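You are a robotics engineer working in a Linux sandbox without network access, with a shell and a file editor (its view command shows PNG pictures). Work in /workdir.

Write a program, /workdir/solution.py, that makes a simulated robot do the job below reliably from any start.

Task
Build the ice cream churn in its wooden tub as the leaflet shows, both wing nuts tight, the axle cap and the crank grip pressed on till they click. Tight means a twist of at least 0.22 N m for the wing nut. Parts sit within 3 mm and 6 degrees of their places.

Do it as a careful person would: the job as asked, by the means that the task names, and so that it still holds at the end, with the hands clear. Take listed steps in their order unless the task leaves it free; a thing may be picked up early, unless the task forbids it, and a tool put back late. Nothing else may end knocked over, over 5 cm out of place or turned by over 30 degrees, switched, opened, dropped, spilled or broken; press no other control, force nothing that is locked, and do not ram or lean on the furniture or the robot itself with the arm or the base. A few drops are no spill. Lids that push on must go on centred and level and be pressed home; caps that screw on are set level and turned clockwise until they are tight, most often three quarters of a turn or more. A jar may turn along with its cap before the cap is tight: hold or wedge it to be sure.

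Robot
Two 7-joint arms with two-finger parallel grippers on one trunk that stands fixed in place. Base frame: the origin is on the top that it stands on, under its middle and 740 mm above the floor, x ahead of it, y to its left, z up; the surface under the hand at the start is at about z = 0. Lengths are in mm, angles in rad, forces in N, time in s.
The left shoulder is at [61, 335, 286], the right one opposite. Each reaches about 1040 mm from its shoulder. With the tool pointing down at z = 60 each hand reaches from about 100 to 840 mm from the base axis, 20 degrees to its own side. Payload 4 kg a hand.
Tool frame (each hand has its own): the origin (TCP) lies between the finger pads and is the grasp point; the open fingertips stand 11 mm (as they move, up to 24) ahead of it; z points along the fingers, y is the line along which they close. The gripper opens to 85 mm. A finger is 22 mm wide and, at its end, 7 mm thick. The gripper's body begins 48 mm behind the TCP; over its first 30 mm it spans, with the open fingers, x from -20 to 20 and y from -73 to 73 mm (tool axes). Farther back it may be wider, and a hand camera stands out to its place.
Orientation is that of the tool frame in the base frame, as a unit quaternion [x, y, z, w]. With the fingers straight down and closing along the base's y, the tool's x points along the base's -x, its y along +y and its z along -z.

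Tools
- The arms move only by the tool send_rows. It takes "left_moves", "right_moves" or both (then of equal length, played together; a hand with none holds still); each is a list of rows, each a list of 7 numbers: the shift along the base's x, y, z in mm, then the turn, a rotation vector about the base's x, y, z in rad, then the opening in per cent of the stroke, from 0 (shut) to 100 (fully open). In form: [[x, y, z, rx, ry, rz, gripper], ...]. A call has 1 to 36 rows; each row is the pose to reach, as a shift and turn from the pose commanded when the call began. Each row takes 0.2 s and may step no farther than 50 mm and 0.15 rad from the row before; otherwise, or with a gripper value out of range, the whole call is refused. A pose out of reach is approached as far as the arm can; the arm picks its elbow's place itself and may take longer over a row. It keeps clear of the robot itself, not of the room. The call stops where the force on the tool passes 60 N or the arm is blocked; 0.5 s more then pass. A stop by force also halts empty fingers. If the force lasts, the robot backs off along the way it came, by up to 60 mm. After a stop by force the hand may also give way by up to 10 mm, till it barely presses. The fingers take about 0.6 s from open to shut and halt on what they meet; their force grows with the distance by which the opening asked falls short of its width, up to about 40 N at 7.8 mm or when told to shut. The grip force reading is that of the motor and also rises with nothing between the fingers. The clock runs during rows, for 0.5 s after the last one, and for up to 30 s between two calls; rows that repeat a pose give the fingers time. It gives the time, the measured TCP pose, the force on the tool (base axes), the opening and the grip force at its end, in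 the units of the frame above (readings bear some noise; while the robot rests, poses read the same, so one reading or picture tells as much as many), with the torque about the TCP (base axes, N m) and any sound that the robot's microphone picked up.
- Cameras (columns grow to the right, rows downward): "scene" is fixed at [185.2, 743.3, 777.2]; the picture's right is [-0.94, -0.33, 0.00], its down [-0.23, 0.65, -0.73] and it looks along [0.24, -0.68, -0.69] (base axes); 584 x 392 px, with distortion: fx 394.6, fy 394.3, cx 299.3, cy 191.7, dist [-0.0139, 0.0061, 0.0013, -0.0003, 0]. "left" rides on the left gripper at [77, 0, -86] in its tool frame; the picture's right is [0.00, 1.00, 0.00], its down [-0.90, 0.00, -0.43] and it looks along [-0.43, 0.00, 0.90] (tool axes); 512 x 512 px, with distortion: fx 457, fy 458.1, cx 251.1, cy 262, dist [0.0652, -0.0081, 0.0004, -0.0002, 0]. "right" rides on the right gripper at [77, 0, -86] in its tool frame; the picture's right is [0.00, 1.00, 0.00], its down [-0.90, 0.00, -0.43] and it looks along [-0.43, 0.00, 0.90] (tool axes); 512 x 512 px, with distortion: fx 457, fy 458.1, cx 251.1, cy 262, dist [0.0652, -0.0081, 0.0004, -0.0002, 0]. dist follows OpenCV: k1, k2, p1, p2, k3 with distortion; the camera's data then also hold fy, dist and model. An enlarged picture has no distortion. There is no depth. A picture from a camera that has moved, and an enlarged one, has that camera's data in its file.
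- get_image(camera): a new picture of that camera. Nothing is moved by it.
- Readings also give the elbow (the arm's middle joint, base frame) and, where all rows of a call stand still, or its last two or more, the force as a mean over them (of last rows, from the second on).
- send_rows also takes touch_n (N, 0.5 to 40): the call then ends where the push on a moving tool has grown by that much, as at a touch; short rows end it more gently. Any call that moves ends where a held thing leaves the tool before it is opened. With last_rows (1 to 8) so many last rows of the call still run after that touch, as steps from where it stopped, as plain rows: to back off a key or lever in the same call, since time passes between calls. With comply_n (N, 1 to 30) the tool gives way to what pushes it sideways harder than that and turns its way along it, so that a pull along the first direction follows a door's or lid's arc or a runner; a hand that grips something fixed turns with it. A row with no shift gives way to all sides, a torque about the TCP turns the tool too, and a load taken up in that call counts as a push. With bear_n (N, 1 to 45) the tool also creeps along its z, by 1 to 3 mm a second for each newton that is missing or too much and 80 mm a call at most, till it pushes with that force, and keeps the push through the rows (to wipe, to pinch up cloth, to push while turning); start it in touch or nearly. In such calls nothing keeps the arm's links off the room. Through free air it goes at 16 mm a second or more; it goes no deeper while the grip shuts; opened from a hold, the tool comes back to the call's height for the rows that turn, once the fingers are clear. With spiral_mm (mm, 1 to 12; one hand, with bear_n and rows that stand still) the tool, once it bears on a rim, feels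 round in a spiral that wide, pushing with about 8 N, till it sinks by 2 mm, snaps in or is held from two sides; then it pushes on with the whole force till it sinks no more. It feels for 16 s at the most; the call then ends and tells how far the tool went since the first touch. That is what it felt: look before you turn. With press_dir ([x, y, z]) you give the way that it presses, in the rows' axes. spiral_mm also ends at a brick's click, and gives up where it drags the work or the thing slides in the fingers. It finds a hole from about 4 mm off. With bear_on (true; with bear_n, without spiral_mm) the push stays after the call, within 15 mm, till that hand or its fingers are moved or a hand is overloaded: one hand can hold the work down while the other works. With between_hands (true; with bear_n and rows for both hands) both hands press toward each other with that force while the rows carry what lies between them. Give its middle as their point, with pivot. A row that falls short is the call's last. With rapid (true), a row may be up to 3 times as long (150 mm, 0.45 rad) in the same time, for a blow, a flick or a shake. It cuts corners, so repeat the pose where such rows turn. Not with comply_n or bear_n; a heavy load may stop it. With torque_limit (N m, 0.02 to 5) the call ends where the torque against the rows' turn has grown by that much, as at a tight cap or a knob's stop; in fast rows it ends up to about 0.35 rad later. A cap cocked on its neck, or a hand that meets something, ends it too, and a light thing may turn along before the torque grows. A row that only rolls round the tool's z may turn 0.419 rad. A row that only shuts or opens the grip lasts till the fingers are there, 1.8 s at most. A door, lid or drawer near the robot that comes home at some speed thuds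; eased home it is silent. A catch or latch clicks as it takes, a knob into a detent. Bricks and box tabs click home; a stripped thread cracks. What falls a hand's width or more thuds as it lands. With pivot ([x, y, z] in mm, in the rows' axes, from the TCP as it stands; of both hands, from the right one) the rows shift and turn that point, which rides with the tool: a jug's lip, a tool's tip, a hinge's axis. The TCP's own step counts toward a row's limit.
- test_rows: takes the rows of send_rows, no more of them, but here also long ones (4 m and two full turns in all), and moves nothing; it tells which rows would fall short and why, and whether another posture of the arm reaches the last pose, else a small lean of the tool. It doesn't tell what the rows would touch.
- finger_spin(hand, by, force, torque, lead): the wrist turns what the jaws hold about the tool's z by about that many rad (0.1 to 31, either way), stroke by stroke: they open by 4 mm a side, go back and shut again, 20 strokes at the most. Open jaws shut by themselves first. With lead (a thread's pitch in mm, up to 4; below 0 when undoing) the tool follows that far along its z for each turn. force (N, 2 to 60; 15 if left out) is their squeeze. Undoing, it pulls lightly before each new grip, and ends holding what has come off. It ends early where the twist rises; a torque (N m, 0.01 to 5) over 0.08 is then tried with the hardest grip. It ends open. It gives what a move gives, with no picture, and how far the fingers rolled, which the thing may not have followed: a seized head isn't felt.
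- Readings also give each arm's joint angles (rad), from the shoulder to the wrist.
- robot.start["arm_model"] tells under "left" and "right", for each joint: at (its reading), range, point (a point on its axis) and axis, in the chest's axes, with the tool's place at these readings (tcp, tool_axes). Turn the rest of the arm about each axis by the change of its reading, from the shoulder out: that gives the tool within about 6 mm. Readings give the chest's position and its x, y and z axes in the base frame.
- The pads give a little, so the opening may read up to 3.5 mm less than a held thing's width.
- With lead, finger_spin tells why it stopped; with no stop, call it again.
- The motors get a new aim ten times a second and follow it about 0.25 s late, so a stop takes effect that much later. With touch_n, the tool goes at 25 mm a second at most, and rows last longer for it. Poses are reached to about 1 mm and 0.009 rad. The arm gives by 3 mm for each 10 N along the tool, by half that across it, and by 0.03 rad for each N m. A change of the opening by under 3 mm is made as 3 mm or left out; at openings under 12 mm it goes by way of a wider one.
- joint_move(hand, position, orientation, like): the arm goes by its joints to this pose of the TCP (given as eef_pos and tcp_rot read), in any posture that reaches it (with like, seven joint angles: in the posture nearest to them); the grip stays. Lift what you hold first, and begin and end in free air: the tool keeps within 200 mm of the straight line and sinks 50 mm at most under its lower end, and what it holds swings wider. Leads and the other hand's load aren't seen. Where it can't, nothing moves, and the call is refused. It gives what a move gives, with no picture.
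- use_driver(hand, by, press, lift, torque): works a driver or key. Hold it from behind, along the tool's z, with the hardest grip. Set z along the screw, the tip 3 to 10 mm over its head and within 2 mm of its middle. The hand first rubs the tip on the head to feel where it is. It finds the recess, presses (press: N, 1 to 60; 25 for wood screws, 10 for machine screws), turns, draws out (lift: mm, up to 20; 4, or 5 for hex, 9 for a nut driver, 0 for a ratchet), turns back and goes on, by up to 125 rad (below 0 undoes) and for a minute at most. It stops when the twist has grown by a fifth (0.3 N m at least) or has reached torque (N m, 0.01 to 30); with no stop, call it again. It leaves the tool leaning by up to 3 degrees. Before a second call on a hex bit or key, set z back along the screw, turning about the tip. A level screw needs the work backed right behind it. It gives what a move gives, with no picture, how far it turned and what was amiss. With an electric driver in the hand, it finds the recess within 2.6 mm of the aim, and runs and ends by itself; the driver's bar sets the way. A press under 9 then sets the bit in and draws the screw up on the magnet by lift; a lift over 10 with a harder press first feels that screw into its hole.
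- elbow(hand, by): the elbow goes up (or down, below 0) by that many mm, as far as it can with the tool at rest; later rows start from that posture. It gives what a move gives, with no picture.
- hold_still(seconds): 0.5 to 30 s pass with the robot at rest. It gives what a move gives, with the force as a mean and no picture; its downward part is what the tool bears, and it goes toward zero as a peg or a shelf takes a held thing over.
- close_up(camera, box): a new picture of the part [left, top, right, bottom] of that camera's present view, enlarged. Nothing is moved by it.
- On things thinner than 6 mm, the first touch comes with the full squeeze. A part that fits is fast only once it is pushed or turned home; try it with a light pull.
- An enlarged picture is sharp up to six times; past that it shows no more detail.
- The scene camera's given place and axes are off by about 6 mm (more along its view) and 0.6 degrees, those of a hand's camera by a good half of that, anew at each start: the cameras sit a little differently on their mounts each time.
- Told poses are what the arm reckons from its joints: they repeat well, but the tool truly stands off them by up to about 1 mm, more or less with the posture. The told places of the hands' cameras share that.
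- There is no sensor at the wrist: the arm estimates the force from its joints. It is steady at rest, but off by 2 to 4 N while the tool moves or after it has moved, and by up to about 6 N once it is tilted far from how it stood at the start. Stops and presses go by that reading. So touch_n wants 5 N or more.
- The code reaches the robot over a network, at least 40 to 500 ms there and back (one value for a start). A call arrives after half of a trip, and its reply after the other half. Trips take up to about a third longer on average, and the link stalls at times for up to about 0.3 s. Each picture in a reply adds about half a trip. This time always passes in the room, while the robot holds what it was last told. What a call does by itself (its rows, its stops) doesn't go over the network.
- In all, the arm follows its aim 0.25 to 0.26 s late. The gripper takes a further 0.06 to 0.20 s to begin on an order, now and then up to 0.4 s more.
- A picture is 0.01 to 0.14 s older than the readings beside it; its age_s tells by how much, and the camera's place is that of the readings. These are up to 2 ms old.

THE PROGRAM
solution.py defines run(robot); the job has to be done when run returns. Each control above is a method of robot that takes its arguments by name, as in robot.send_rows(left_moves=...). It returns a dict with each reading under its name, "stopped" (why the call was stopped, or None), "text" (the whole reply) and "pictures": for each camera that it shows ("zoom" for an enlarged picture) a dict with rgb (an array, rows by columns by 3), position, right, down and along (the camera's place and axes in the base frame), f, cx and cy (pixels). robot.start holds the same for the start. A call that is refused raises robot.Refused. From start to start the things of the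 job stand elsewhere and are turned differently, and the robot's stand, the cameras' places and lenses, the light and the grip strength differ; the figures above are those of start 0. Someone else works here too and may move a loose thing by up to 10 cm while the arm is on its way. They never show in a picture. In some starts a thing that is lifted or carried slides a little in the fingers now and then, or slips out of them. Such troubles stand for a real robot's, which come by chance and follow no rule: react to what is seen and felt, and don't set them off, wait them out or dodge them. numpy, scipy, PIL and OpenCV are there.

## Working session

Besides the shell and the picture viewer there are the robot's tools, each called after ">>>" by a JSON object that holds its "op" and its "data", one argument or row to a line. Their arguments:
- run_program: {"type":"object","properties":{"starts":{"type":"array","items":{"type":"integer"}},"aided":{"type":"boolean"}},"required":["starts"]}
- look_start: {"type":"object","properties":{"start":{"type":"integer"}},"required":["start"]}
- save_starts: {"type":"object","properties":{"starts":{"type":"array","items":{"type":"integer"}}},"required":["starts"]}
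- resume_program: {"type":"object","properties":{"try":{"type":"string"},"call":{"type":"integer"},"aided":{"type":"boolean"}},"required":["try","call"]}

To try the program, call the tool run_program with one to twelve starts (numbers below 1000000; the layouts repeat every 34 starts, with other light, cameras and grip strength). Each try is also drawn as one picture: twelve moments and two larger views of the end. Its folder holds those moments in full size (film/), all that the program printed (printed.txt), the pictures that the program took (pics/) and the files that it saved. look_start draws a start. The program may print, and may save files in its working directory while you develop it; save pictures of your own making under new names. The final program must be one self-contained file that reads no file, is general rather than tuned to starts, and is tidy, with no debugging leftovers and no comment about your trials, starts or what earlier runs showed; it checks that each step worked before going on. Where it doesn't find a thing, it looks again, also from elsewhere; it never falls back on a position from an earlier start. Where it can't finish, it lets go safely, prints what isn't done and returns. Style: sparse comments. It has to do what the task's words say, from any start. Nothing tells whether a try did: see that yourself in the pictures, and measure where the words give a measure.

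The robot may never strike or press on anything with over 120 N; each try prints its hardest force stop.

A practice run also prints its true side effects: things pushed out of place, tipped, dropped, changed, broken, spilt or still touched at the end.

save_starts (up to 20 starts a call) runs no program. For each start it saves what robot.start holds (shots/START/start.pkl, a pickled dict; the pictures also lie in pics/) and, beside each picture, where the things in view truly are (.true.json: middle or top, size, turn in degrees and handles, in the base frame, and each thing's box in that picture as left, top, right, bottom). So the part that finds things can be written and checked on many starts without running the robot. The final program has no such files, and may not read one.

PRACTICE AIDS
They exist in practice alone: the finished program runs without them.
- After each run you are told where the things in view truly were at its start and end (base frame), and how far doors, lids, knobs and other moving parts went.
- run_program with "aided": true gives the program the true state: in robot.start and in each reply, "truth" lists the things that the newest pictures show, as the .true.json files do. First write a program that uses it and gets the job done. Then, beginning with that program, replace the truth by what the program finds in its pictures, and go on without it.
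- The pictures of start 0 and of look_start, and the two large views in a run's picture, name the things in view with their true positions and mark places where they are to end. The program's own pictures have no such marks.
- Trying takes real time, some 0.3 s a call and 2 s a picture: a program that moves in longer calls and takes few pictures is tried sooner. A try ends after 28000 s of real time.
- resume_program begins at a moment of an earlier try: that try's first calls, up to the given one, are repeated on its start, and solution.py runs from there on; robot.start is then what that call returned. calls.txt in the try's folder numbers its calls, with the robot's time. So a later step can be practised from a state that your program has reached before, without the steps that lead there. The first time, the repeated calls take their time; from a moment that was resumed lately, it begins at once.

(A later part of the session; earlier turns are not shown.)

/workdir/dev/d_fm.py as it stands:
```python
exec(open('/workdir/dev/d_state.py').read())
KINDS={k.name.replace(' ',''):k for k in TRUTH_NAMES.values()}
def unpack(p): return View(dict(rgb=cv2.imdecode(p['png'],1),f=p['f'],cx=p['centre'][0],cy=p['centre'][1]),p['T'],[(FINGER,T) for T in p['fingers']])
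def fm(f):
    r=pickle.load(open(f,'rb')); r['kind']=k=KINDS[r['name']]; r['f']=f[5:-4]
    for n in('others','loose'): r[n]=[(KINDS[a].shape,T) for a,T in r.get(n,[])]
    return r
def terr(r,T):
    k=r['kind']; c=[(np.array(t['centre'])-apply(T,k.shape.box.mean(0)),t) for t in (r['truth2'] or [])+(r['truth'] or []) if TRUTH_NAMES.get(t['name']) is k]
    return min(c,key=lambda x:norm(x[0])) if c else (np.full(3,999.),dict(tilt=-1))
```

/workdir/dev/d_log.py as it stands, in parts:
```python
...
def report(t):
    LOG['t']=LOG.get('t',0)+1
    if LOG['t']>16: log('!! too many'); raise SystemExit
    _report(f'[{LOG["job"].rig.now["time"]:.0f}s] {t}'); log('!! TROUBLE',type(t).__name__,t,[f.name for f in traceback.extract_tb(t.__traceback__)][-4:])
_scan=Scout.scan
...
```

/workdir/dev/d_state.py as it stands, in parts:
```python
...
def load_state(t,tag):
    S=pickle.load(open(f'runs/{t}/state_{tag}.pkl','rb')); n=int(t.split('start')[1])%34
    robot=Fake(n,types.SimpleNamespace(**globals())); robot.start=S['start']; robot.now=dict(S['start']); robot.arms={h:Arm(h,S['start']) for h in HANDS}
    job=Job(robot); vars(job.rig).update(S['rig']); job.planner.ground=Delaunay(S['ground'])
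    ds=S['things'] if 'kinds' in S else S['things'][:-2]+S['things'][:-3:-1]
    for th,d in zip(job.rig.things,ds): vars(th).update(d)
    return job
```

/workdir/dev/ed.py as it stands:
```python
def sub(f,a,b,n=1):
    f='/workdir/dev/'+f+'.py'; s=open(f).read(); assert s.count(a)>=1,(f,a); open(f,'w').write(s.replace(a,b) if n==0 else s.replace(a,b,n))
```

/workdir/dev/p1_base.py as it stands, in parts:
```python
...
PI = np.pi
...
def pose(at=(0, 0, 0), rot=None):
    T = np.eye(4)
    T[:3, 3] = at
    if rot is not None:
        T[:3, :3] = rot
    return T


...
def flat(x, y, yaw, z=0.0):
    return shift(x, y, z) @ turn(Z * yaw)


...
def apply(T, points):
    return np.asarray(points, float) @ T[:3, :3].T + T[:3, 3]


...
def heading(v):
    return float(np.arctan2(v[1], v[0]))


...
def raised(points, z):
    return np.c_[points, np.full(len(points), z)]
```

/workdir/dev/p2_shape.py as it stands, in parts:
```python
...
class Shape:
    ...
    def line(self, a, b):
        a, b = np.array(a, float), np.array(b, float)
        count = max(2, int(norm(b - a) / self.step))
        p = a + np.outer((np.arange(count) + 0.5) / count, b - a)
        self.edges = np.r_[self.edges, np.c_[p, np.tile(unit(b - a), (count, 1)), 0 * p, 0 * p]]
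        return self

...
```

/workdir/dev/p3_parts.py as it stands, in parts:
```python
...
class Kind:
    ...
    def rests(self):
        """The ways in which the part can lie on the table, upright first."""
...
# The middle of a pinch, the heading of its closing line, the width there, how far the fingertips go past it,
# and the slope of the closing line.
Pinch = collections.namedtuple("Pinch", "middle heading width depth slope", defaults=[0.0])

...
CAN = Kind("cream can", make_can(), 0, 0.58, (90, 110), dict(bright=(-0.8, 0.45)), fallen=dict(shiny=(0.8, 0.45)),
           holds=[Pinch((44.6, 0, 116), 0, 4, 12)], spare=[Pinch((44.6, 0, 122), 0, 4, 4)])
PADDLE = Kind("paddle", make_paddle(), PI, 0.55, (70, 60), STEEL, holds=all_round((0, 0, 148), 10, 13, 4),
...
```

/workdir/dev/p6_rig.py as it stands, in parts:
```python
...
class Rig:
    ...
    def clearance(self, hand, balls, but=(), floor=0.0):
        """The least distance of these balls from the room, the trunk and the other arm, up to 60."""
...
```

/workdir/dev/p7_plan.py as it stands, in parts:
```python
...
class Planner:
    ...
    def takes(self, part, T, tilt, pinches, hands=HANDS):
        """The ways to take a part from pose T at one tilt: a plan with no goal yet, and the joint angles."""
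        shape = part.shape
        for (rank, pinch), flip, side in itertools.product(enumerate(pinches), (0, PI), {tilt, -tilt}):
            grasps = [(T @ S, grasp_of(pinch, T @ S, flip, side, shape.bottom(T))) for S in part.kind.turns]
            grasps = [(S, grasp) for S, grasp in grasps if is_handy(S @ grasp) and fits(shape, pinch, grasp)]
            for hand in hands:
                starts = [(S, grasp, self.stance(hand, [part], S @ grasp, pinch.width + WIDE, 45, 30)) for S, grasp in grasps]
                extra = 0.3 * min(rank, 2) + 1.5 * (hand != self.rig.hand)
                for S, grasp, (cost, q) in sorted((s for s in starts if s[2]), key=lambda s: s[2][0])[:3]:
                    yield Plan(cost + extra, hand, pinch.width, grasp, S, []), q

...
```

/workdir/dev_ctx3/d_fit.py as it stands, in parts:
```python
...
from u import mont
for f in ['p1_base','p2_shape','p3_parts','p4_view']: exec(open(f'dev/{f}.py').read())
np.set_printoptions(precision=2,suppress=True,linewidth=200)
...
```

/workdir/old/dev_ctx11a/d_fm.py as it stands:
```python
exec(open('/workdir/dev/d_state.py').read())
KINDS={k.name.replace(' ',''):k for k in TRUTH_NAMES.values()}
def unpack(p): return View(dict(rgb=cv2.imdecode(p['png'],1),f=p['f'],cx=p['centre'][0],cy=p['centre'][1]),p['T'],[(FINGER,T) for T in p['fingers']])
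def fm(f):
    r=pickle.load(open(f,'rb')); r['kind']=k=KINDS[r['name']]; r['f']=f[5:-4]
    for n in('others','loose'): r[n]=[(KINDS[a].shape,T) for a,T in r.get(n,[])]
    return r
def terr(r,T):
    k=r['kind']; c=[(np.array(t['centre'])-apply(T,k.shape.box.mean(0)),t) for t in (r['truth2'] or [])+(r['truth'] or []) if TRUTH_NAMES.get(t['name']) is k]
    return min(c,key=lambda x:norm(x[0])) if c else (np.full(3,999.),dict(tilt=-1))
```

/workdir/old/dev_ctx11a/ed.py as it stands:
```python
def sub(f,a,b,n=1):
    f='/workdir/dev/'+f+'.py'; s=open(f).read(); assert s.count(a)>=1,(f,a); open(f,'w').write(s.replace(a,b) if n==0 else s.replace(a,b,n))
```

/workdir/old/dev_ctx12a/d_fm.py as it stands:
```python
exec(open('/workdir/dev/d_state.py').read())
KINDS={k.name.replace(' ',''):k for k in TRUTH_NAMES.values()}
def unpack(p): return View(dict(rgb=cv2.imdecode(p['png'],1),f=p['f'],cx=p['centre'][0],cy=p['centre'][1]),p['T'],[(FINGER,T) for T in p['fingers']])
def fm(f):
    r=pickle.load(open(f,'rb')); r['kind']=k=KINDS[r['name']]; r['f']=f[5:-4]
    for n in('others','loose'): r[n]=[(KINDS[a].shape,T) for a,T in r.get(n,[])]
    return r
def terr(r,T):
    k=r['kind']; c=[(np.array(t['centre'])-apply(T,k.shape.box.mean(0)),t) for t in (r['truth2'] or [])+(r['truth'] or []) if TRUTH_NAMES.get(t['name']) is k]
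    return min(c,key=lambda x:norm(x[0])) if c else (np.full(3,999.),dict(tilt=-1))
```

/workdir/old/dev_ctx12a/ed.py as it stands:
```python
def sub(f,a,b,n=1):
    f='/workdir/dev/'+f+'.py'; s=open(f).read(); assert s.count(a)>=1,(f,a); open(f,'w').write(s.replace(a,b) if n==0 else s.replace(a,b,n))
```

>>> {"op": "run_program", "data": {
  "starts": [1,2,4,7,13,17,21,26],
  "aided": true
}}

```text
start 1: the program ran to its end; ended at 292 s after 188 calls; force stops 0; side effects: none; picture: runs/040_start1/film.png
truly, at the start (base frame, mm): freezer block middle [497.0, 102.0, 66.0], turned -147.0 degrees; freezer block middle [106.0, 197.0, 66.0], turned -13.0 degrees; cream can middle [354.0, 242.0, 64.0], turned -103.0 degrees; churn paddle middle [285.0, -223.0, 86.0], turned 173.0 degrees; churn bridge middle [494.0, -296.0, 26.0], turned 152.0 degrees; small gear middle [514.0, 357.0, 5.0], turned 49.0 degrees; large gear middle [142.0, -174.0, 11.0], turned 107.0 degrees; crank arm middle [494.0, -100.0, 15.0], turned 72.0 degrees; wing nut middle [485.0, 210.0, 9.0], turned -108.0 degrees; wing nut middle [162.0, -274.0, 9.0], turned 29.0 degrees; axle cap middle [403.0, -160.0, 8.0], turned 110.0 degrees; wooden crank grip middle [225.0, -326.0, 12.0], turned -64.0 degrees; churn tub middle [345.0, 0.0, 90.0], turned -90.0 degrees; leaflet middle [704.0, 84.0, 133.0], turned -78.0 degrees
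truly, at the end (base frame, mm): freezer block middle [412.0, 0.0, 78.0], turned -90.0 degrees; freezer block middle [279.0, 1.0, 78.0], turned -90.0 degrees; cream can middle [345.0, 0.0, 76.0], turned -129.0 degrees; churn paddle middle [285.0, -223.0, 86.0], turned 173.0 degrees; clear churn cover middle [401.0, 417.0, 11.0], turned 107.0 degrees; churn bridge middle [494.0, -296.0, 26.0], turned 152.0 degrees; brass bush middle [250.0, 317.0, 9.0], turned 165.0 degrees; small gear middle [514.0, 357.0, 5.0], turned 49.0 degrees; large gear middle [142.0, -174.0, 11.0], turned 107.0 degrees; crank arm middle [494.0, -100.0, 15.0], turned 72.0 degrees; wing nut middle [485.0, 210.0, 9.0], turned -108.0 degrees; wing nut middle [162.0, -274.0, 9.0], turned 29.0 degrees; axle cap middle [403.0, -160.0, 8.0], turned 110.0 degrees; wooden crank grip middle [225.0, -326.0, 12.0], turned -64.0 degrees
done

start 2: the program ran to its end; ended at 338 s after 191 calls; force stops 0; side effects: none; picture: runs/040_start2/film.png
truly, at the start (base frame, mm): freezer block middle [237.0, 223.0, 66.0], turned -135.0 degrees; freezer block middle [538.0, 265.0, 66.0], turned 172.0 degrees; cream can middle [488.0, 144.0, 64.0], turned 0.0 degrees; churn paddle middle [288.0, -155.0, 86.0], turned -67.0 degrees; clear churn cover middle [219.0, 359.0, 11.0], turned 178.0 degrees; churn bridge middle [511.0, -290.0, 26.0], turned -88.0 degrees; brass bush middle [354.0, 273.0, 9.0], turned 154.0 degrees; small gear middle [328.0, 372.0, 5.0], turned -15.0 degrees; large gear middle [133.0, -241.0, 11.0], turned -98.0 degrees; crank arm middle [403.0, -248.0, 15.0], turned -89.0 degrees; wing nut middle [413.0, 287.0, 9.0], turned -54.0 degrees; wing nut middle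 [100.0, 195.0, 9.0], turned -142.0 degrees; axle cap middle [53.0, -94.0, 8.0], turned -99.0 degrees; wooden crank grip middle [301.0, -300.0, 12.0], turned 72.0 degrees; churn tub middle [295.0, 50.0, 90.0], turned -90.0 degrees; leaflet middle [697.0, 66.0, 133.0], turned -90.0 degrees
truly, at the end (base frame, mm): freezer block middle [230.0, 50.0, 78.0], turned -90.0 degrees; freezer block middle [362.0, 51.0, 78.0], turned 90.0 degrees; cream can middle [296.0, 50.0, 76.0], turned -36.0 degrees; churn paddle middle [288.0, -155.0, 86.0], turned -67.0 degrees; clear churn cover middle [219.0, 359.0, 11.0], turned 178.0 degrees; churn bridge middle [511.0, -290.0, 26.0], turned -88.0 degrees; brass bush middle [354.0, 273.0, 9.0], turned 154.0 degrees; small gear middle [328.0, 372.0, 5.0], turned -15.0 degrees; large gear middle [133.0, -241.0, 11.0], turned -98.0 degrees; crank arm middle [403.0, -248.0, 15.0], turned -89.0 degrees; wing nut middle [413.0, 287.0, 9.0], turned -54.0 degrees; wing nut middle [100.0, 195.0, 9.0], turned -142.0 degrees; axle cap middle [53.0, -94.0, 8.0], turned -99.0 degrees; wooden crank grip middle [301.0, -300.0, 12.0], turned 72.0 degrees
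done

start 4: the program ran to its end; ended at 360 s after 192 calls; force stops 0; side effects: none; picture: runs/040_start4/film.png
truly, at the start (base frame, mm): freezer block middle [578.0, 302.0, 66.0], turned -114.0 degrees; freezer block middle [486.0, 0.0, 66.0], turned 87.0 degrees; cream can middle [287.0, 358.0, 64.0], turned -77.0 degrees; churn paddle middle [111.0, -148.0, 86.0], turned -89.0 degrees; clear churn cover middle [413.0, 521.0, 11.0], turned -5.0 degrees; churn bridge middle [564.0, 74.0, 26.0], turned 91.0 degrees; brass bush middle [360.0, 269.0, 9.0], turned 85.0 degrees; small gear middle [694.0, 388.0, 5.0], turned -54.0 degrees; large gear middle [393.0, -200.0, 11.0], turned 19.0 degrees; crank arm middle [502.0, -218.0, 15.0], turned -61.0 degrees; wing nut middle [448.0, 283.0, 9.0], turned 177.0 degrees; wing nut middle [494.0, -74.0, 9.0], turned -117.0 degrees; axle cap middle [89.0, 25.0, 8.0], turned 126.0 degrees; wooden crank grip middle [273.0, -155.0, 12.0], turned -179.0 degrees; churn tub middle [345.0, 100.0, 90.0], turned -90.0 degrees; leaflet middle [711.0, 37.0, 133.0], turned -87.0 degrees
truly, at the end (base frame, mm): freezer block middle [412.0, 99.0, 78.0], turned -90.0 degrees; freezer block middle [280.0, 101.0, 78.0], turned 90.0 degrees; cream can middle [656.0, 426.0, 46.0], turned -141.0 degrees; clear churn cover middle [413.0, 521.0, 11.0], turned -5.0 degrees; churn bridge middle [564.0, 74.0, 26.0], turned 91.0 degrees; brass bush middle [360.0, 269.0, 9.0], turned 85.0 degrees; small gear middle [733.0, 419.0, 5.0], turned -65.0 degrees; crank arm middle [502.0, -218.0, 15.0], turned -61.0 degrees; wing nut middle [448.0, 283.0, 9.0], turned 177.0 degrees; wing nut middle [494.0, -74.0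, 9.0], turned -117.0 degrees; wooden crank grip middle [273.0, -155.0, 12.0], turned -179.0 degrees
FAILED cream can
Trouble: [350s] stop.
gave up ['the cream can', 'the paddle']

start 7: the program ran to its end; ended at 410 s after 252 calls; force stops 0; side effects: none; picture: runs/040_start7/film.png
truly, at the start (base frame, mm): freezer block middle [572.0, 161.0, 66.0], turned 84.0 degrees; freezer block middle [413.0, 258.0, 66.0], turned -3.0 degrees; cream can middle [131.0, 131.0, 64.0], turned 46.0 degrees; churn paddle middle [497.0, -224.0, 86.0], turned 5.0 degrees; clear churn cover middle [393.0, 444.0, 11.0], turned -170.0 degrees; churn bridge middle [404.0, -396.0, 26.0], turned -10.0 degrees; brass bush middle [623.0, 340.0, 9.0], turned -86.0 degrees; small gear middle [186.0, 299.0, 5.0], turned 163.0 degrees; large gear middle [149.0, -81.0, 11.0], turned -83.0 degrees; crank arm middle [197.0, -366.0, 15.0], turned 80.0 degrees; wing nut middle [488.0, -76.0, 9.0], turned 35.0 degrees; wing nut middle [133.0, -211.0, 9.0], turned 8.0 degrees; axle cap middle [292.0, -215.0, 8.0], turned 3.0 degrees; wooden crank grip middle [204.0, 17.0, 12.0], turned 128.0 degrees; churn tub middle [345.0, 0.0, 90.0], turned -90.0 degrees; leaflet middle [718.0, -44.0, 133.0], turned -94.0 degrees
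truly, at the end (base frame, mm): freezer block middle [412.0, -1.0, 78.0], turned 90.0 degrees; freezer block middle [280.0, 1.0, 78.0], turned -90.0 degrees; cream can middle [345.0, 0.0, 76.0], turned -21.0 degrees; churn paddle middle [497.0, -224.0, 86.0], turned 5.0 degrees; churn bridge middle [404.0, -396.0, 26.0], turned -10.0 degrees; brass bush middle [623.0, 340.0, 9.0], turned -86.0 degrees; small gear middle [186.0, 299.0, 5.0], turned 163.0 degrees; large gear middle [149.0, -81.0, 11.0], turned -83.0 degrees; crank arm middle [197.0, -366.0, 15.0], turned 80.0 degrees; wing nut middle [488.0, -76.0, 9.0], turned 35.0 degrees; wing nut middle [133.0, -211.0, 9.0], turned 8.0 degrees; axle cap middle [292.0, -215.0, 8.0], turned 3.0 degrees; wooden crank grip middle [204.0, 17.0, 12.0], turned 128.0 degrees
Trouble: [209s] the cream can is not where it was.
done

start 13: the program ran to its end; ended at 781 s after 380 calls; force stops 0; side effects: none; picture: runs/040_start13/film.png
truly, at the start (base frame, mm): freezer block middle [326.0, 18.0, 66.0], turned -122.0 degrees; freezer block middle [172.0, 156.0, 66.0], turned -125.0 degrees; cream can middle [513.0, -142.0, 64.0], turned -147.0 degrees; churn paddle middle [194.0, -364.0, 86.0], turned -156.0 degrees; churn bridge middle [658.0, -345.0, 26.0], turned 124.0 degrees; brass bush middle [129.0, -68.0, 9.0], turned -15.0 degrees; large gear middle [591.0, -514.0, 11.0], turned 2.0 degrees; crank arm middle [485.0, -444.0, 15.0], turned -152.0 degrees; wing nut middle [315.0, 130.0, 9.0], turned -159.0 degrees; wing nut middle [352.0, -550.0, 9.0], turned -164.0 degrees; axle cap middle [719.0, -220.0, 8.0], turned -21.0 degrees; wooden crank grip middle [451.0, -340.0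, 12.0], turned 128.0 degrees; leaflet middle [641.0, 47.0, 133.0], turned -45.0 degrees; churn tub middle [350.0, -216.0, 90.0], turned -45.0 degrees
truly, at the end (base frame, mm): freezer block middle [397.0, -168.0, 78.0], turned 135.0 degrees; freezer block middle [304.0, -261.0, 78.0], turned 135.0 degrees; cream can middle [832.0, -198.0, 46.0], turned -90.0 degrees; churn paddle middle [194.0, -364.0, 86.0], turned -156.0 degrees; clear churn cover middle [67.0, 111.0, 11.0], turned 68.0 degrees; churn bridge middle [658.0, -345.0, 26.0], turned 124.0 degrees; brass bush middle [129.0, -68.0, 9.0], turned -15.0 degrees; small gear middle [171.0, -157.0, 5.0], turned -167.0 degrees; large gear middle [591.0, -514.0, 11.0], turned 2.0 degrees; crank arm middle [485.0, -444.0, 15.0], turned -152.0 degrees; wing nut middle [315.0, 130.0, 9.0], turned -159.0 degrees; wing nut middle [352.0, -550.0, 9.0], turned -164.0 degrees; axle cap middle [719.0, -228.0, 8.0], turned -27.0 degrees; wooden crank grip middle [451.0, -340.0, 12.0], turned 128.0 degrees
Trouble: [386s] the fingers missed the cream can.
Trouble: [439s] the fingers missed the cream can.
Trouble: [494s] the fingers missed the cream can.
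Trouble: [546s] the fingers missed the cream can.
Trouble: [661s] the fingers missed the cream can.
Trouble: [710s] the fingers missed the cream can.
FAILED cream can
Trouble: [760s] stop.
gave up ['the cream can', 'the paddle']

start 17: the program ran to its end; ended at 434 s after 256 calls; force stops 0; side effects: ic can on the floor; picture: runs/040_start17/film.png
truly, at the start (base frame, mm): freezer block middle [317.0, 245.0, 66.0], turned -97.0 degrees; freezer block middle [178.0, 84.0, 66.0], turned 131.0 degrees; cream can middle [530.0, -337.0, 64.0], turned 167.0 degrees; churn paddle middle [671.0, 160.0, 86.0], turned 89.0 degrees; clear churn cover middle [481.0, 129.0, 11.0], turned -121.0 degrees; churn bridge middle [916.0, 66.0, 26.0], turned 28.0 degrees; brass bush middle [273.0, -62.0, 9.0], turned -83.0 degrees; small gear middle [547.0, -211.0, 5.0], turned 55.0 degrees; large gear middle [985.0, -88.0, 11.0], turned 39.0 degrees; crank arm middle [872.0, -75.0, 15.0], turned -88.0 degrees; wing nut middle [650.0, 77.0, 9.0], turned 27.0 degrees; wing nut middle [723.0, -212.0, 9.0], turned -121.0 degrees; axle cap middle [668.0, -224.0, 8.0], turned -52.0 degrees; wooden crank grip middle [744.0, -339.0, 12.0], turned -116.0 degrees; churn tub middle [600.0, -55.0, 90.0], turned 0.0 degrees; leaflet middle [619.0, 334.0, 133.0], turned -1.0 degrees
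truly, at the end (base frame, mm): freezer block middle [576.0, 2.0, 78.0], turned -179.0 degrees; freezer block middle [578.0, -130.0, 78.0], turned 1.0 degrees; cream can middle [-322.0, -1532.0, -694.0], turned 85.0 degrees; churn paddle middle [671.0, 160.0, 86.0], turned 89.0 degrees; clear churn cover middle [481.0, 129.0, 11.0], turned -121.0 degrees; churn bridge middle [916.0, 66.0, 26.0], turned 28.0 degrees; brass bush middle [273.0, -62.0, 9.0], turned -83.0 degrees; small gear middle [547.0, -211.0, 5.0], turned 55.0 degrees; large gear middle [985.0, -88.0, 11.0], turned 39.0 degrees; crank arm middle [872.0, -75.0, 15.0], turned -88.0 degrees; wing nut middle [650.0, 77.0, 9.0], turned 27.0 degrees; wing nut middle [723.0, -212.0, 9.0], turned -121.0 degrees; axle cap middle [668.0, -224.0, 8.0], turned -52.0 degrees; wooden crank grip middle [823.0, -260.0, 12.0], turned -117.0 degrees
FAILED cream can
Trouble: [422s] stop.
gave up ['the cream can', 'the paddle']

start 21: the program ran to its end; ended at 485 s after 307 calls; force stops 0; side effects: none; picture: runs/040_start21/film.png
truly, at the start (base frame, mm): freezer block middle [202.0, 126.0, 66.0], turned 176.0 degrees; freezer block middle [396.0, -135.0, 66.0], turned 125.0 degrees; cream can middle [317.0, 181.0, 64.0], turned -134.0 degrees; churn paddle middle [470.0, -243.0, 86.0], turned 3.0 degrees; clear churn cover middle [514.0, 187.0, 11.0], turned 156.0 degrees; churn bridge middle [339.0, -413.0, 26.0], turned 76.0 degrees; brass bush middle [388.0, 350.0, 9.0], turned 133.0 degrees; small gear middle [491.0, 337.0, 5.0], turned 56.0 degrees; large gear middle [62.0, -457.0, 11.0], turned 120.0 degrees; crank arm middle [206.0, -372.0, 15.0], turned -73.0 degrees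; wing nut middle [385.0, 70.0, 9.0], turned -113.0 degrees; wing nut middle [91.0, -128.0, 9.0], turned 108.0 degrees; axle cap middle [452.0, -130.0, 8.0], turned -89.0 degrees; wooden crank grip middle [434.0, -442.0, 12.0], turned -162.0 degrees; leaflet middle [647.0, -107.0, 133.0], turned -91.0 degrees; churn tub middle [245.0, -100.0, 90.0], turned -90.0 degrees
truly, at the end (base frame, mm): freezer block middle [312.0, -99.0, 78.0], turned 90.0 degrees; freezer block middle [178.0, -99.0, 78.0], turned 90.0 degrees; cream can middle [477.0, -119.0, 46.0], turned -166.0 degrees; churn paddle middle [470.0, -243.0, 86.0], turned 3.0 degrees; clear churn cover middle [514.0, 187.0, 11.0], turned 156.0 degrees; churn bridge middle [339.0, -413.0, 26.0], turned 76.0 degrees; brass bush middle [388.0, 350.0, 9.0], turned 133.0 degrees; small gear middle [491.0, 337.0, 5.0], turned 56.0 degrees; large gear middle [62.0, -457.0, 11.0], turned 120.0 degrees; crank arm middle [206.0, -372.0, 15.0], turned -73.0 degrees; wing nut middle [91.0, -128.0, 9.0], turned 108.0 degrees; axle cap middle [437.0, -140.0, 8.0], turned -100.0 degrees; wooden crank grip middle [434.0, -442.0, 12.0], turned -162.0 degrees
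Trouble: [296s] the fingers missed the cream can.
Trouble: [332s] the fingers missed the cream can.
Trouble: [371s] the fingers missed the cream can.
Trouble: [408s] the fingers missed the cream can.
FAILED cream can
Trouble: [475s] stop.
gave up ['the cream can', 'the paddle']

start 26: the program ran to its end; ended at 530 s after 282 calls; force stops 0; side effects: none; picture: runs/040_start26/film.png
truly, at the start (base frame, mm): freezer block middle [382.0, -32.0, 66.0], turned -166.0 degrees; freezer block middle [324.0, -14.0, 66.0], turned 32.0 degrees; cream can middle [186.0, -23.0, 64.0], turned -127.0 degrees; churn paddle middle [186.0, -386.0, 86.0], turned -154.0 degrees; clear churn cover middle [244.0, 175.0, 11.0], turned -97.0 degrees; churn bridge middle [771.0, -302.0, 26.0], turned 124.0 degrees; brass bush middle [170.0, -143.0, 9.0], turned 128.0 degrees; small gear middle [172.0, -265.0, 5.0], turned 175.0 degrees; large gear middle [611.0, -300.0, 11.0], turned 13.0 degrees; crank arm middle [485.0, -82.0, 15.0], turned 144.0 degrees; wing nut middle [35.0, -183.0, 9.0], turned -42.0 degrees; wing nut middle [443.0, -579.0, 9.0], turned 170.0 degrees; axle cap middle [741.0, -397.0, 8.0], turned 150.0 degrees; wooden crank grip middle [555.0, -203.0, 12.0], turned -61.0 degrees; leaflet middle [638.0, 61.0, 133.0], turned -43.0 degrees; churn tub middle [350.0, -216.0, 90.0], turned -45.0 degrees
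truly, at the end (base frame, mm): freezer block middle [303.0, -261.0, 78.0], turned -45.0 degrees; freezer block middle [397.0, -168.0, 78.0], turned -45.0 degrees; cream can middle [350.0, -215.0, 76.0], turned 148.0 degrees; churn paddle middle [186.0, -386.0, 86.0], turned -154.0 degrees; clear churn cover middle [244.0, 175.0, 11.0], turned -97.0 degrees; churn bridge middle [771.0, -302.0, 26.0], turned 124.0 degrees; brass bush middle [170.0, -143.0, 9.0], turned 128.0 degrees; small gear middle [172.0, -265.0, 5.0], turned 175.0 degrees; large gear middle [611.0, -300.0, 11.0], turned 13.0 degrees; crank arm middle [485.0, -82.0, 15.0], turned 144.0 degrees; wing nut middle [35.0, -183.0, 9.0], turned -42.0 degrees; wing nut middle [443.0, -579.0, 9.0], turned 170.0 degrees; axle cap middle [741.0, -397.0, 8.0], turned 150.0 degrees; wooden crank grip middle [555.0, -203.0, 12.0], turned -61.0 degrees
Trouble: [179s] the freezer block left the fingers.
done
```

```bash
cd /workdir; for s in 4 7 13 17 21 26; do echo "=== $s"; sed -n '/DROP/,$p' runs/040_start$s/log.txt | grep -E "DROP|TROUBLE|identify|FAILED|shove|plan |pick|marked" | sed -E "s/ +/ /g; s/\['[^]]*\]//; s/!! TROUBLE//; s/-0\. /0 /g; s/\. / /g" | cut -c1-175 | head -16; done
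```

```text
=== 4
 DROP cream can way [-109 9 196 0 0 52.]
 test drop of cream can (way)
 [54] marked [[399.0, 249.0, 28.0]]
 [55] identify/examine cream can ok=False seed=[399 249 28.] rank=3.2 rel=0.17 at [378.2 231.9 0 0 0 -94.6] lean=0 true-est=[277.8 194.1 -18 ] yaw=-141.0 tilt=90 5s
FAILED cream can
 Trouble stop 
=== 7
 DROP cream can way [ -11 -11 189 0 0 -148.]
 test drop of cream can (way)
 [66] marked [[343.0, 38.0, 116.0]]
 [67] identify/search_churn cream can ok=True seed=[343 38 116.] rank=22.9 rel=1.31 at [308.5 18.6 110.2 -13.6 58 28.3] lean=59 true-est=[0.5 0.1 0.7] yaw=-24.0 tilt=59 6s
 plan cream can left cost=2.9 w=4 tilt=25/34 from [308 19 110 -52 32 -53.] to [460 173 0 0 0 -30.] cpu=49
306 #194 pick l [0.0, 0.0, 0.0, 0.0] tcp=[423.3 29.8 180.5] F=[0.1, 1.4, 1.4] w=5.6 
 [74] identify/examine cream can ok=True seed=[461 174 58.] rank=22.7 rel=1.23 at [460.5 173 0 0 0 1 ] lean=0 true-est=[-0.5 0 0 ] yaw=25.0 tilt=0 5s
 plan cream can left cost=0.2 w=4 tilt=0/0 from [460 173 0 0 0 -14.] to [345 0 12 0 0 -60.] cpu=58
365 #224 pick l [0.0, 0.0, 0.0, 0.0] tcp=[503.9 162.9 128.3] F=[1.2, 0.4, 1.1] w=3.6 
=== 13
 DROP cream can way [ 60 159 193 0 1 72.]
 test drop of cream can (way)
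 [57] identify/examine cream can ok=True seed=[ 627 -162 46.] rank=22.0 rel=1.36 at [ 693.4 -142.4 45.9 118.3 17.4 -118.3] lean=90 true-est=[-0.2 -1.1 0.1] yaw=-73.0 tilt=90 5
321 #164 shove r [0.0, 0.0, 0.0, 0.0] tcp=[ 603.8 -117.5 259.1] F=[0.7, 0.5, 0.6] w=0.0 
328 #167 shove r [5.7, 14.0, -42.0, -0.0] {'touch_n': 12} tcp=[ 672.1 -224 26.1] F=[0.7, 1.2, -0.2] w=0.0 
332 #168 shove r [-77.4, 32.2, -0.3, 0.0] {'touch_n': 9} tcp=[ 594.1 -192.3 26.1] F=[0.1, 1.6, -0.7] w=0.0 
 [62] identify/examine cream can ok=True seed=[ 606 -114 46.] rank=20.2 rel=1.29 at [ 674.8 -98.4 45.9 120.1 14.3 -120.1] lean=90 true-est=[-0.6 -0.6 0.1] yaw=-77.0 tilt=90 5s
 plan cream can left cost=13.1 w=4 tilt=52/46 from [675 -98 46 -87 -65 100.] to [248 -9 0 0 0 105.] cpu=54
386 #195 pick l [0.0, 0.0, 0.0, 0.0] tcp=[544.2 -84.8 32.2] F=[1.2, -0.2, -0.6] w=0.0 
 Missed the fingers missed the cream can 
 [68] identify/examine cream can ok=True seed=[ 643 -126 46.] rank=19.2 rel=1.24 at [ 701.8 -124.3 45.9 121.2 -11.5 -121.1] lean=90 true-est=[-1.8 -1.2 0.1] yaw=-90.0 tilt=90 
 plan cream can left cost=4.5 w=4 tilt=44/46 from [ 702 -124 46 -66 -71 67.] to [248 -9 0 0 0 105.] cpu=64
439 #220 pick l [0.0, 0.0, 0.0, 0.0] tcp=[576.1 -81.8 57.5] F=[-0.1, 0.2, -0.1] w=0.0 
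 Missed the fingers missed the cream can 
 [72] identify/examine cream can ok=True seed=[ 654 -133 46.] rank=18.9 rel=1.22 at [ 722 -147.8 45.9 -121.4 11.9 121.4] lean=90 true-est=[-1.2 -0.6 0.1] yaw=-101.0 tilt=90 4s
 plan cream can left cost=4.0 w=4 tilt=44/46 from [ 722 -148 46 -74 -61 61.] to [248 -9 0 0 0 105.] cpu=71
=== 17
 DROP cream can way [ -25 -230 193 0 0 -16.]
 test drop of cream can (way)
 [74] identify/examine cream can ok=True seed=[ 723 -388 46.] rank=21.8 rel=1.32 at [ 661.1 -355.4 45.9 12.4 90.5 -29.9] lean=90 true-est=[-0.1 -0.7 0.1] yaw=-117.0 tilt=90 4s
308 #187 shove r [0.0, 0.0, 0.0, 0.0] tcp=[ 718.1 -340.5 258.4] F=[-0.6, 0.2, 0.8] w=0.0 
312 #189 shove r [-0.1, -15.7, -41.8, -0.0] {'touch_n': 12} tcp=[ 713.3 -297.4 26 ] F=[1.9, -0.6, -1.3] w=0.0 
317 #190 shove r [0.1, -83.6, -0.1, 0.0] {'touch_n': 9} tcp=[ 713 -380.5 26 ] F=[-1.0, 1.0, -1.1] w=0.0 
 [83] identify/examine cream can ok=False seed=[ 757 -520 46.] rank=7.3 rel=0.44 at [ 798.9 -591 45.9 -60.2 81.9 82.1] lean=90 true-est=[-1120.8 -1005 -739.9] yaw=85.0 tilt=90
 [84] marked [[470.0, -225.0, 68.0], [590.0, -225.0, 52.0]]
 [85] identify/examine cream can ok=False seed=[ 470 -225 68.] rank=3.3 rel=0.23 at [ 433.4 -228.6 69.9 -22 78.5 47.1] lean=79 true-est=[ -800.6 -1346.9 -776.4] yaw=85.0 tilt=
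 [86] identify/examine cream can ok=False seed=[ 590 -225 52.] rank=2.5 rel=0.17 at [ 521.2 -269.8 41.8 -32.6 69.5 73.7] lean=71 true-est=[ -865.9 -1318.2 -757 ] yaw=85.0 tilt
FAILED cream can
 Trouble stop 
=== 21
 DROP cream can way [-197 79 196 0 0 50.]
 test drop of cream can (way)
 [61] identify/examine cream can ok=True seed=[450 -30 46.] rank=20.0 rel=1.21 at [ 491.6 -70.5 45.9 -100.9 25.1 88.7] lean=90 true-est=[-0.7 -0.1 0.1] yaw=-135.0 tilt=90 5s
 plan cream can right cost=5.7 w=4 tilt=44/46 from [492 -70 46 -84 -37 33.] to [303 172 0 0 0 45.] cpu=44
296 #183 pick r [0.0, 0.0, 0.0, 0.0] tcp=[436.8 49.1 56.5] F=[-1.5, -1.6, 1.3] w=0.0 
 Missed the fingers missed the cream can 
 [67] identify/examine cream can ok=True seed=[461 -54 46.] rank=19.9 rel=1.24 at [ 496.3 -100 45.9 -94.8 48.3 94.8] lean=90 true-est=[-1.7 0.2 0.1] yaw=-144.0 tilt=90 4s
 plan cream can right cost=3.6 w=4 tilt=44/46 from [ 496 -100 46 -87 -28 28.] to [303 172 0 0 0 45.] cpu=53
332 #205 pick r [0.0, 0.0, 0.0, 0.0] tcp=[458.2 27.5 55.1] F=[-2.5, -2.1, 3.0] w=0.0 
 Missed the fingers missed the cream can 
 [74] identify/examine cream can ok=True seed=[466 -66 46.] rank=20.8 rel=1.30 at [ 498.7 -127.9 45.9 -84.4 69.7 101.5] lean=90 true-est=[-2.2 0.6 0.1] yaw=-151.0 tilt=90 4s
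 plan cream can right cost=4.3 w=4 tilt=44/46 from [ 499 -128 46 -89 -20 24.] to [303 172 0 0 0 45.] cpu=63
371 #228 pick r [0.0, 0.0, 0.0, 0.0] tcp=[477.3 4 52.2] F=[-0.2, -1.1, 1.1] w=0.0 
 Missed the fingers missed the cream can 
 [81] identify/examine cream can ok=True seed=[473 -89 46.] rank=20.6 rel=1.29 at [ 497.5 -155 45.9 -86.1 53.5 81.1] lean=90 true-est=[-2.2 0.4 0.1] yaw=-158.0 tilt=90 4s
 plan cream can right cost=4.7 w=4 tilt=44/46 from [ 498 -155 46 -88 -21 13.] to [303 172 0 0 0 45.] cpu=72
=== 26
 DROP cream can look [ 1 0 108 0 0 30.]
 test drop of cream can (look)
 [77] marked [[355.0, -209.0, 92.0]]
 [78] identify/search_churn cream can ok=True seed=[ 355 -209 92.] rank=23.6 rel=1.43 at [ 349.2 -214.6 14.1 0.6 0.4 80.2] lean=1 true-est=[ 1.1 -1.2 -2.1] yaw=155.0 tilt=0 6s
 plan cream can right cost=1.6 w=4 tilt=1/0 from [ 349 -215 14 0 1 -10.] to [ 349 -215 12 0 0 -15.] cpu=103
483 #257 pick r [0.0, 0.0, 0.0, 0.0] tcp=[ 394.9 -222.3 142.4] F=[0.1, 0.4, 0.3] w=3.5 
```

```bash
cd /workdir; cat > /tmp/e.py <<'E'
from ed import sub
sub('p3_parts','''# and the slope of the closing line.
Pinch = collections.namedtuple("Pinch", "middle heading width depth slope", defaults=[0.0])''','''# the slope of the closing line, and how far the tool may tilt about it.
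Pinch = collections.namedtuple("Pinch", "middle heading width depth slope steepest", defaults=[0.0, PI])''')
sub('p3_parts','''holds=[Pinch((44.6, 0, 116), 0, 4, 12)], spare=[Pinch((44.6, 0, 122), 0, 4, 4)])''','''holds=[Pinch((44.6, 0, 116), 0, 4, 12, steepest=0.6)])''')
sub('p7_plan','''        shape = part.shape
        for (rank, pinch), flip''','''        shape, pinches = part.shape, [pinch for pinch in pinches if tilt <= pinch.steepest]
        for (rank, pinch), flip''')
E
cd dev; PYTHONPATH=. python3 /tmp/e.py; cd ..; cat > /tmp/c3.py <<'E'
import os,sys,glob,json; os.chdir('/workdir')
exec(open('/workdir/dev/d_fm.py').read())
rng=np.random.default_rng(0)
for t in sys.argv[1:]:
    job=load_state(t,2); rig=job.rig; pl=job.planner
    can=[p for p in job.scout.parts if p.kind is CAN][0]; home=can.middle; rest=CAN.rests[2]
    for _ in range(3):
        for _ in range(200):
            xy=home[:2]+rng.normal(0,110,2)
            if min(rig.clearance('left',raised(apply(flat(*xy,a)@pose(-apply(rest,can.shape.middle)*(1,1,0))@rest,can.shape.sparse),0),[can],-200) for a in (0,.8,1.6,2.4))>2: break
        out=[]; t0=time.time()
        for tilt in (0,0.15,0.35,0.6):
            s=''
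            for a in np.arange(12)*PI/6:
                can.T=flat(*xy,a)@pose(-apply(rest,can.shape.middle)*(1,1,0))@rest
                s+='#' if next(pl.takes(can,can.T,tilt,CAN.holds),None) else '.'
            out.append(s)
        print(t,xy.round(),round(np.degrees(heading(rest[:3,2]))),*out,f'{time.time()-t0:.0f}s',flush=True)
E
python3 /tmp/c3.py 040_start1 040_start13 040_start17 040_start21 039_start8 039_start5
```

```text
040_start1 [368. 229.] 9 ............ ............ .###..#...#. .####.##..## 1s
040_start1 [425. 255.] 9 ............ ............ ..###.#..##. .####.##.##. 1s
040_start1 [217. 163.] 9 ............ ............ .##...#..... ####....#... 1s
040_start13 [560. -21.] 9 ............ ............ ....###.##.. ....###.###. 0s
040_start13 [ 614. -126.] 9 ............ ............ ....##..##.. ....##..###. 1s
040_start13 [497. -77.] 9 ............ ............ ....##...##. ...####..##. 1s
040_start17 [ 459. -353.] 9 ............ ............ ...###.###.. ...###.####. 0s
040_start17 [ 392. -172.] 9 ............ ............ ..#####.###. ..#####.#### 0s
040_start17 [ 560. -373.] 9 ............ ............ ....######.. ....######.. 0s
040_start21 [317. 254.] 9 ............ ............ .###.....##. #####.##.### 0s
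040_start21 [175. 226.] 9 ............ ............ ####..#...## ####..##..## 1s
040_start21 [364. 259.] 9 ............ ............ ..###.#..##. .####.##.##. 0s
039_start8 [ 616. -206.] 9 ............ ............ .....##..... ....###..... 1s
039_start8 [ 690. -246.] 9 ............ ............ .....##..... .....##..... 1s
039_start8 [ 780. -323.] 9 ............ ............ .....#...... ...###...... 1s
039_start5 [798. 154.] 9 ............ ............ ...####.#... ...####.##.. 1s
039_start5 [ 813. -136.] 9 ............ ............ ...#..#..... ...##.##.... 1s
039_start5 [709. 119.] 9 ............ ............ ...###...#.. ..#####..#.. 1s
```

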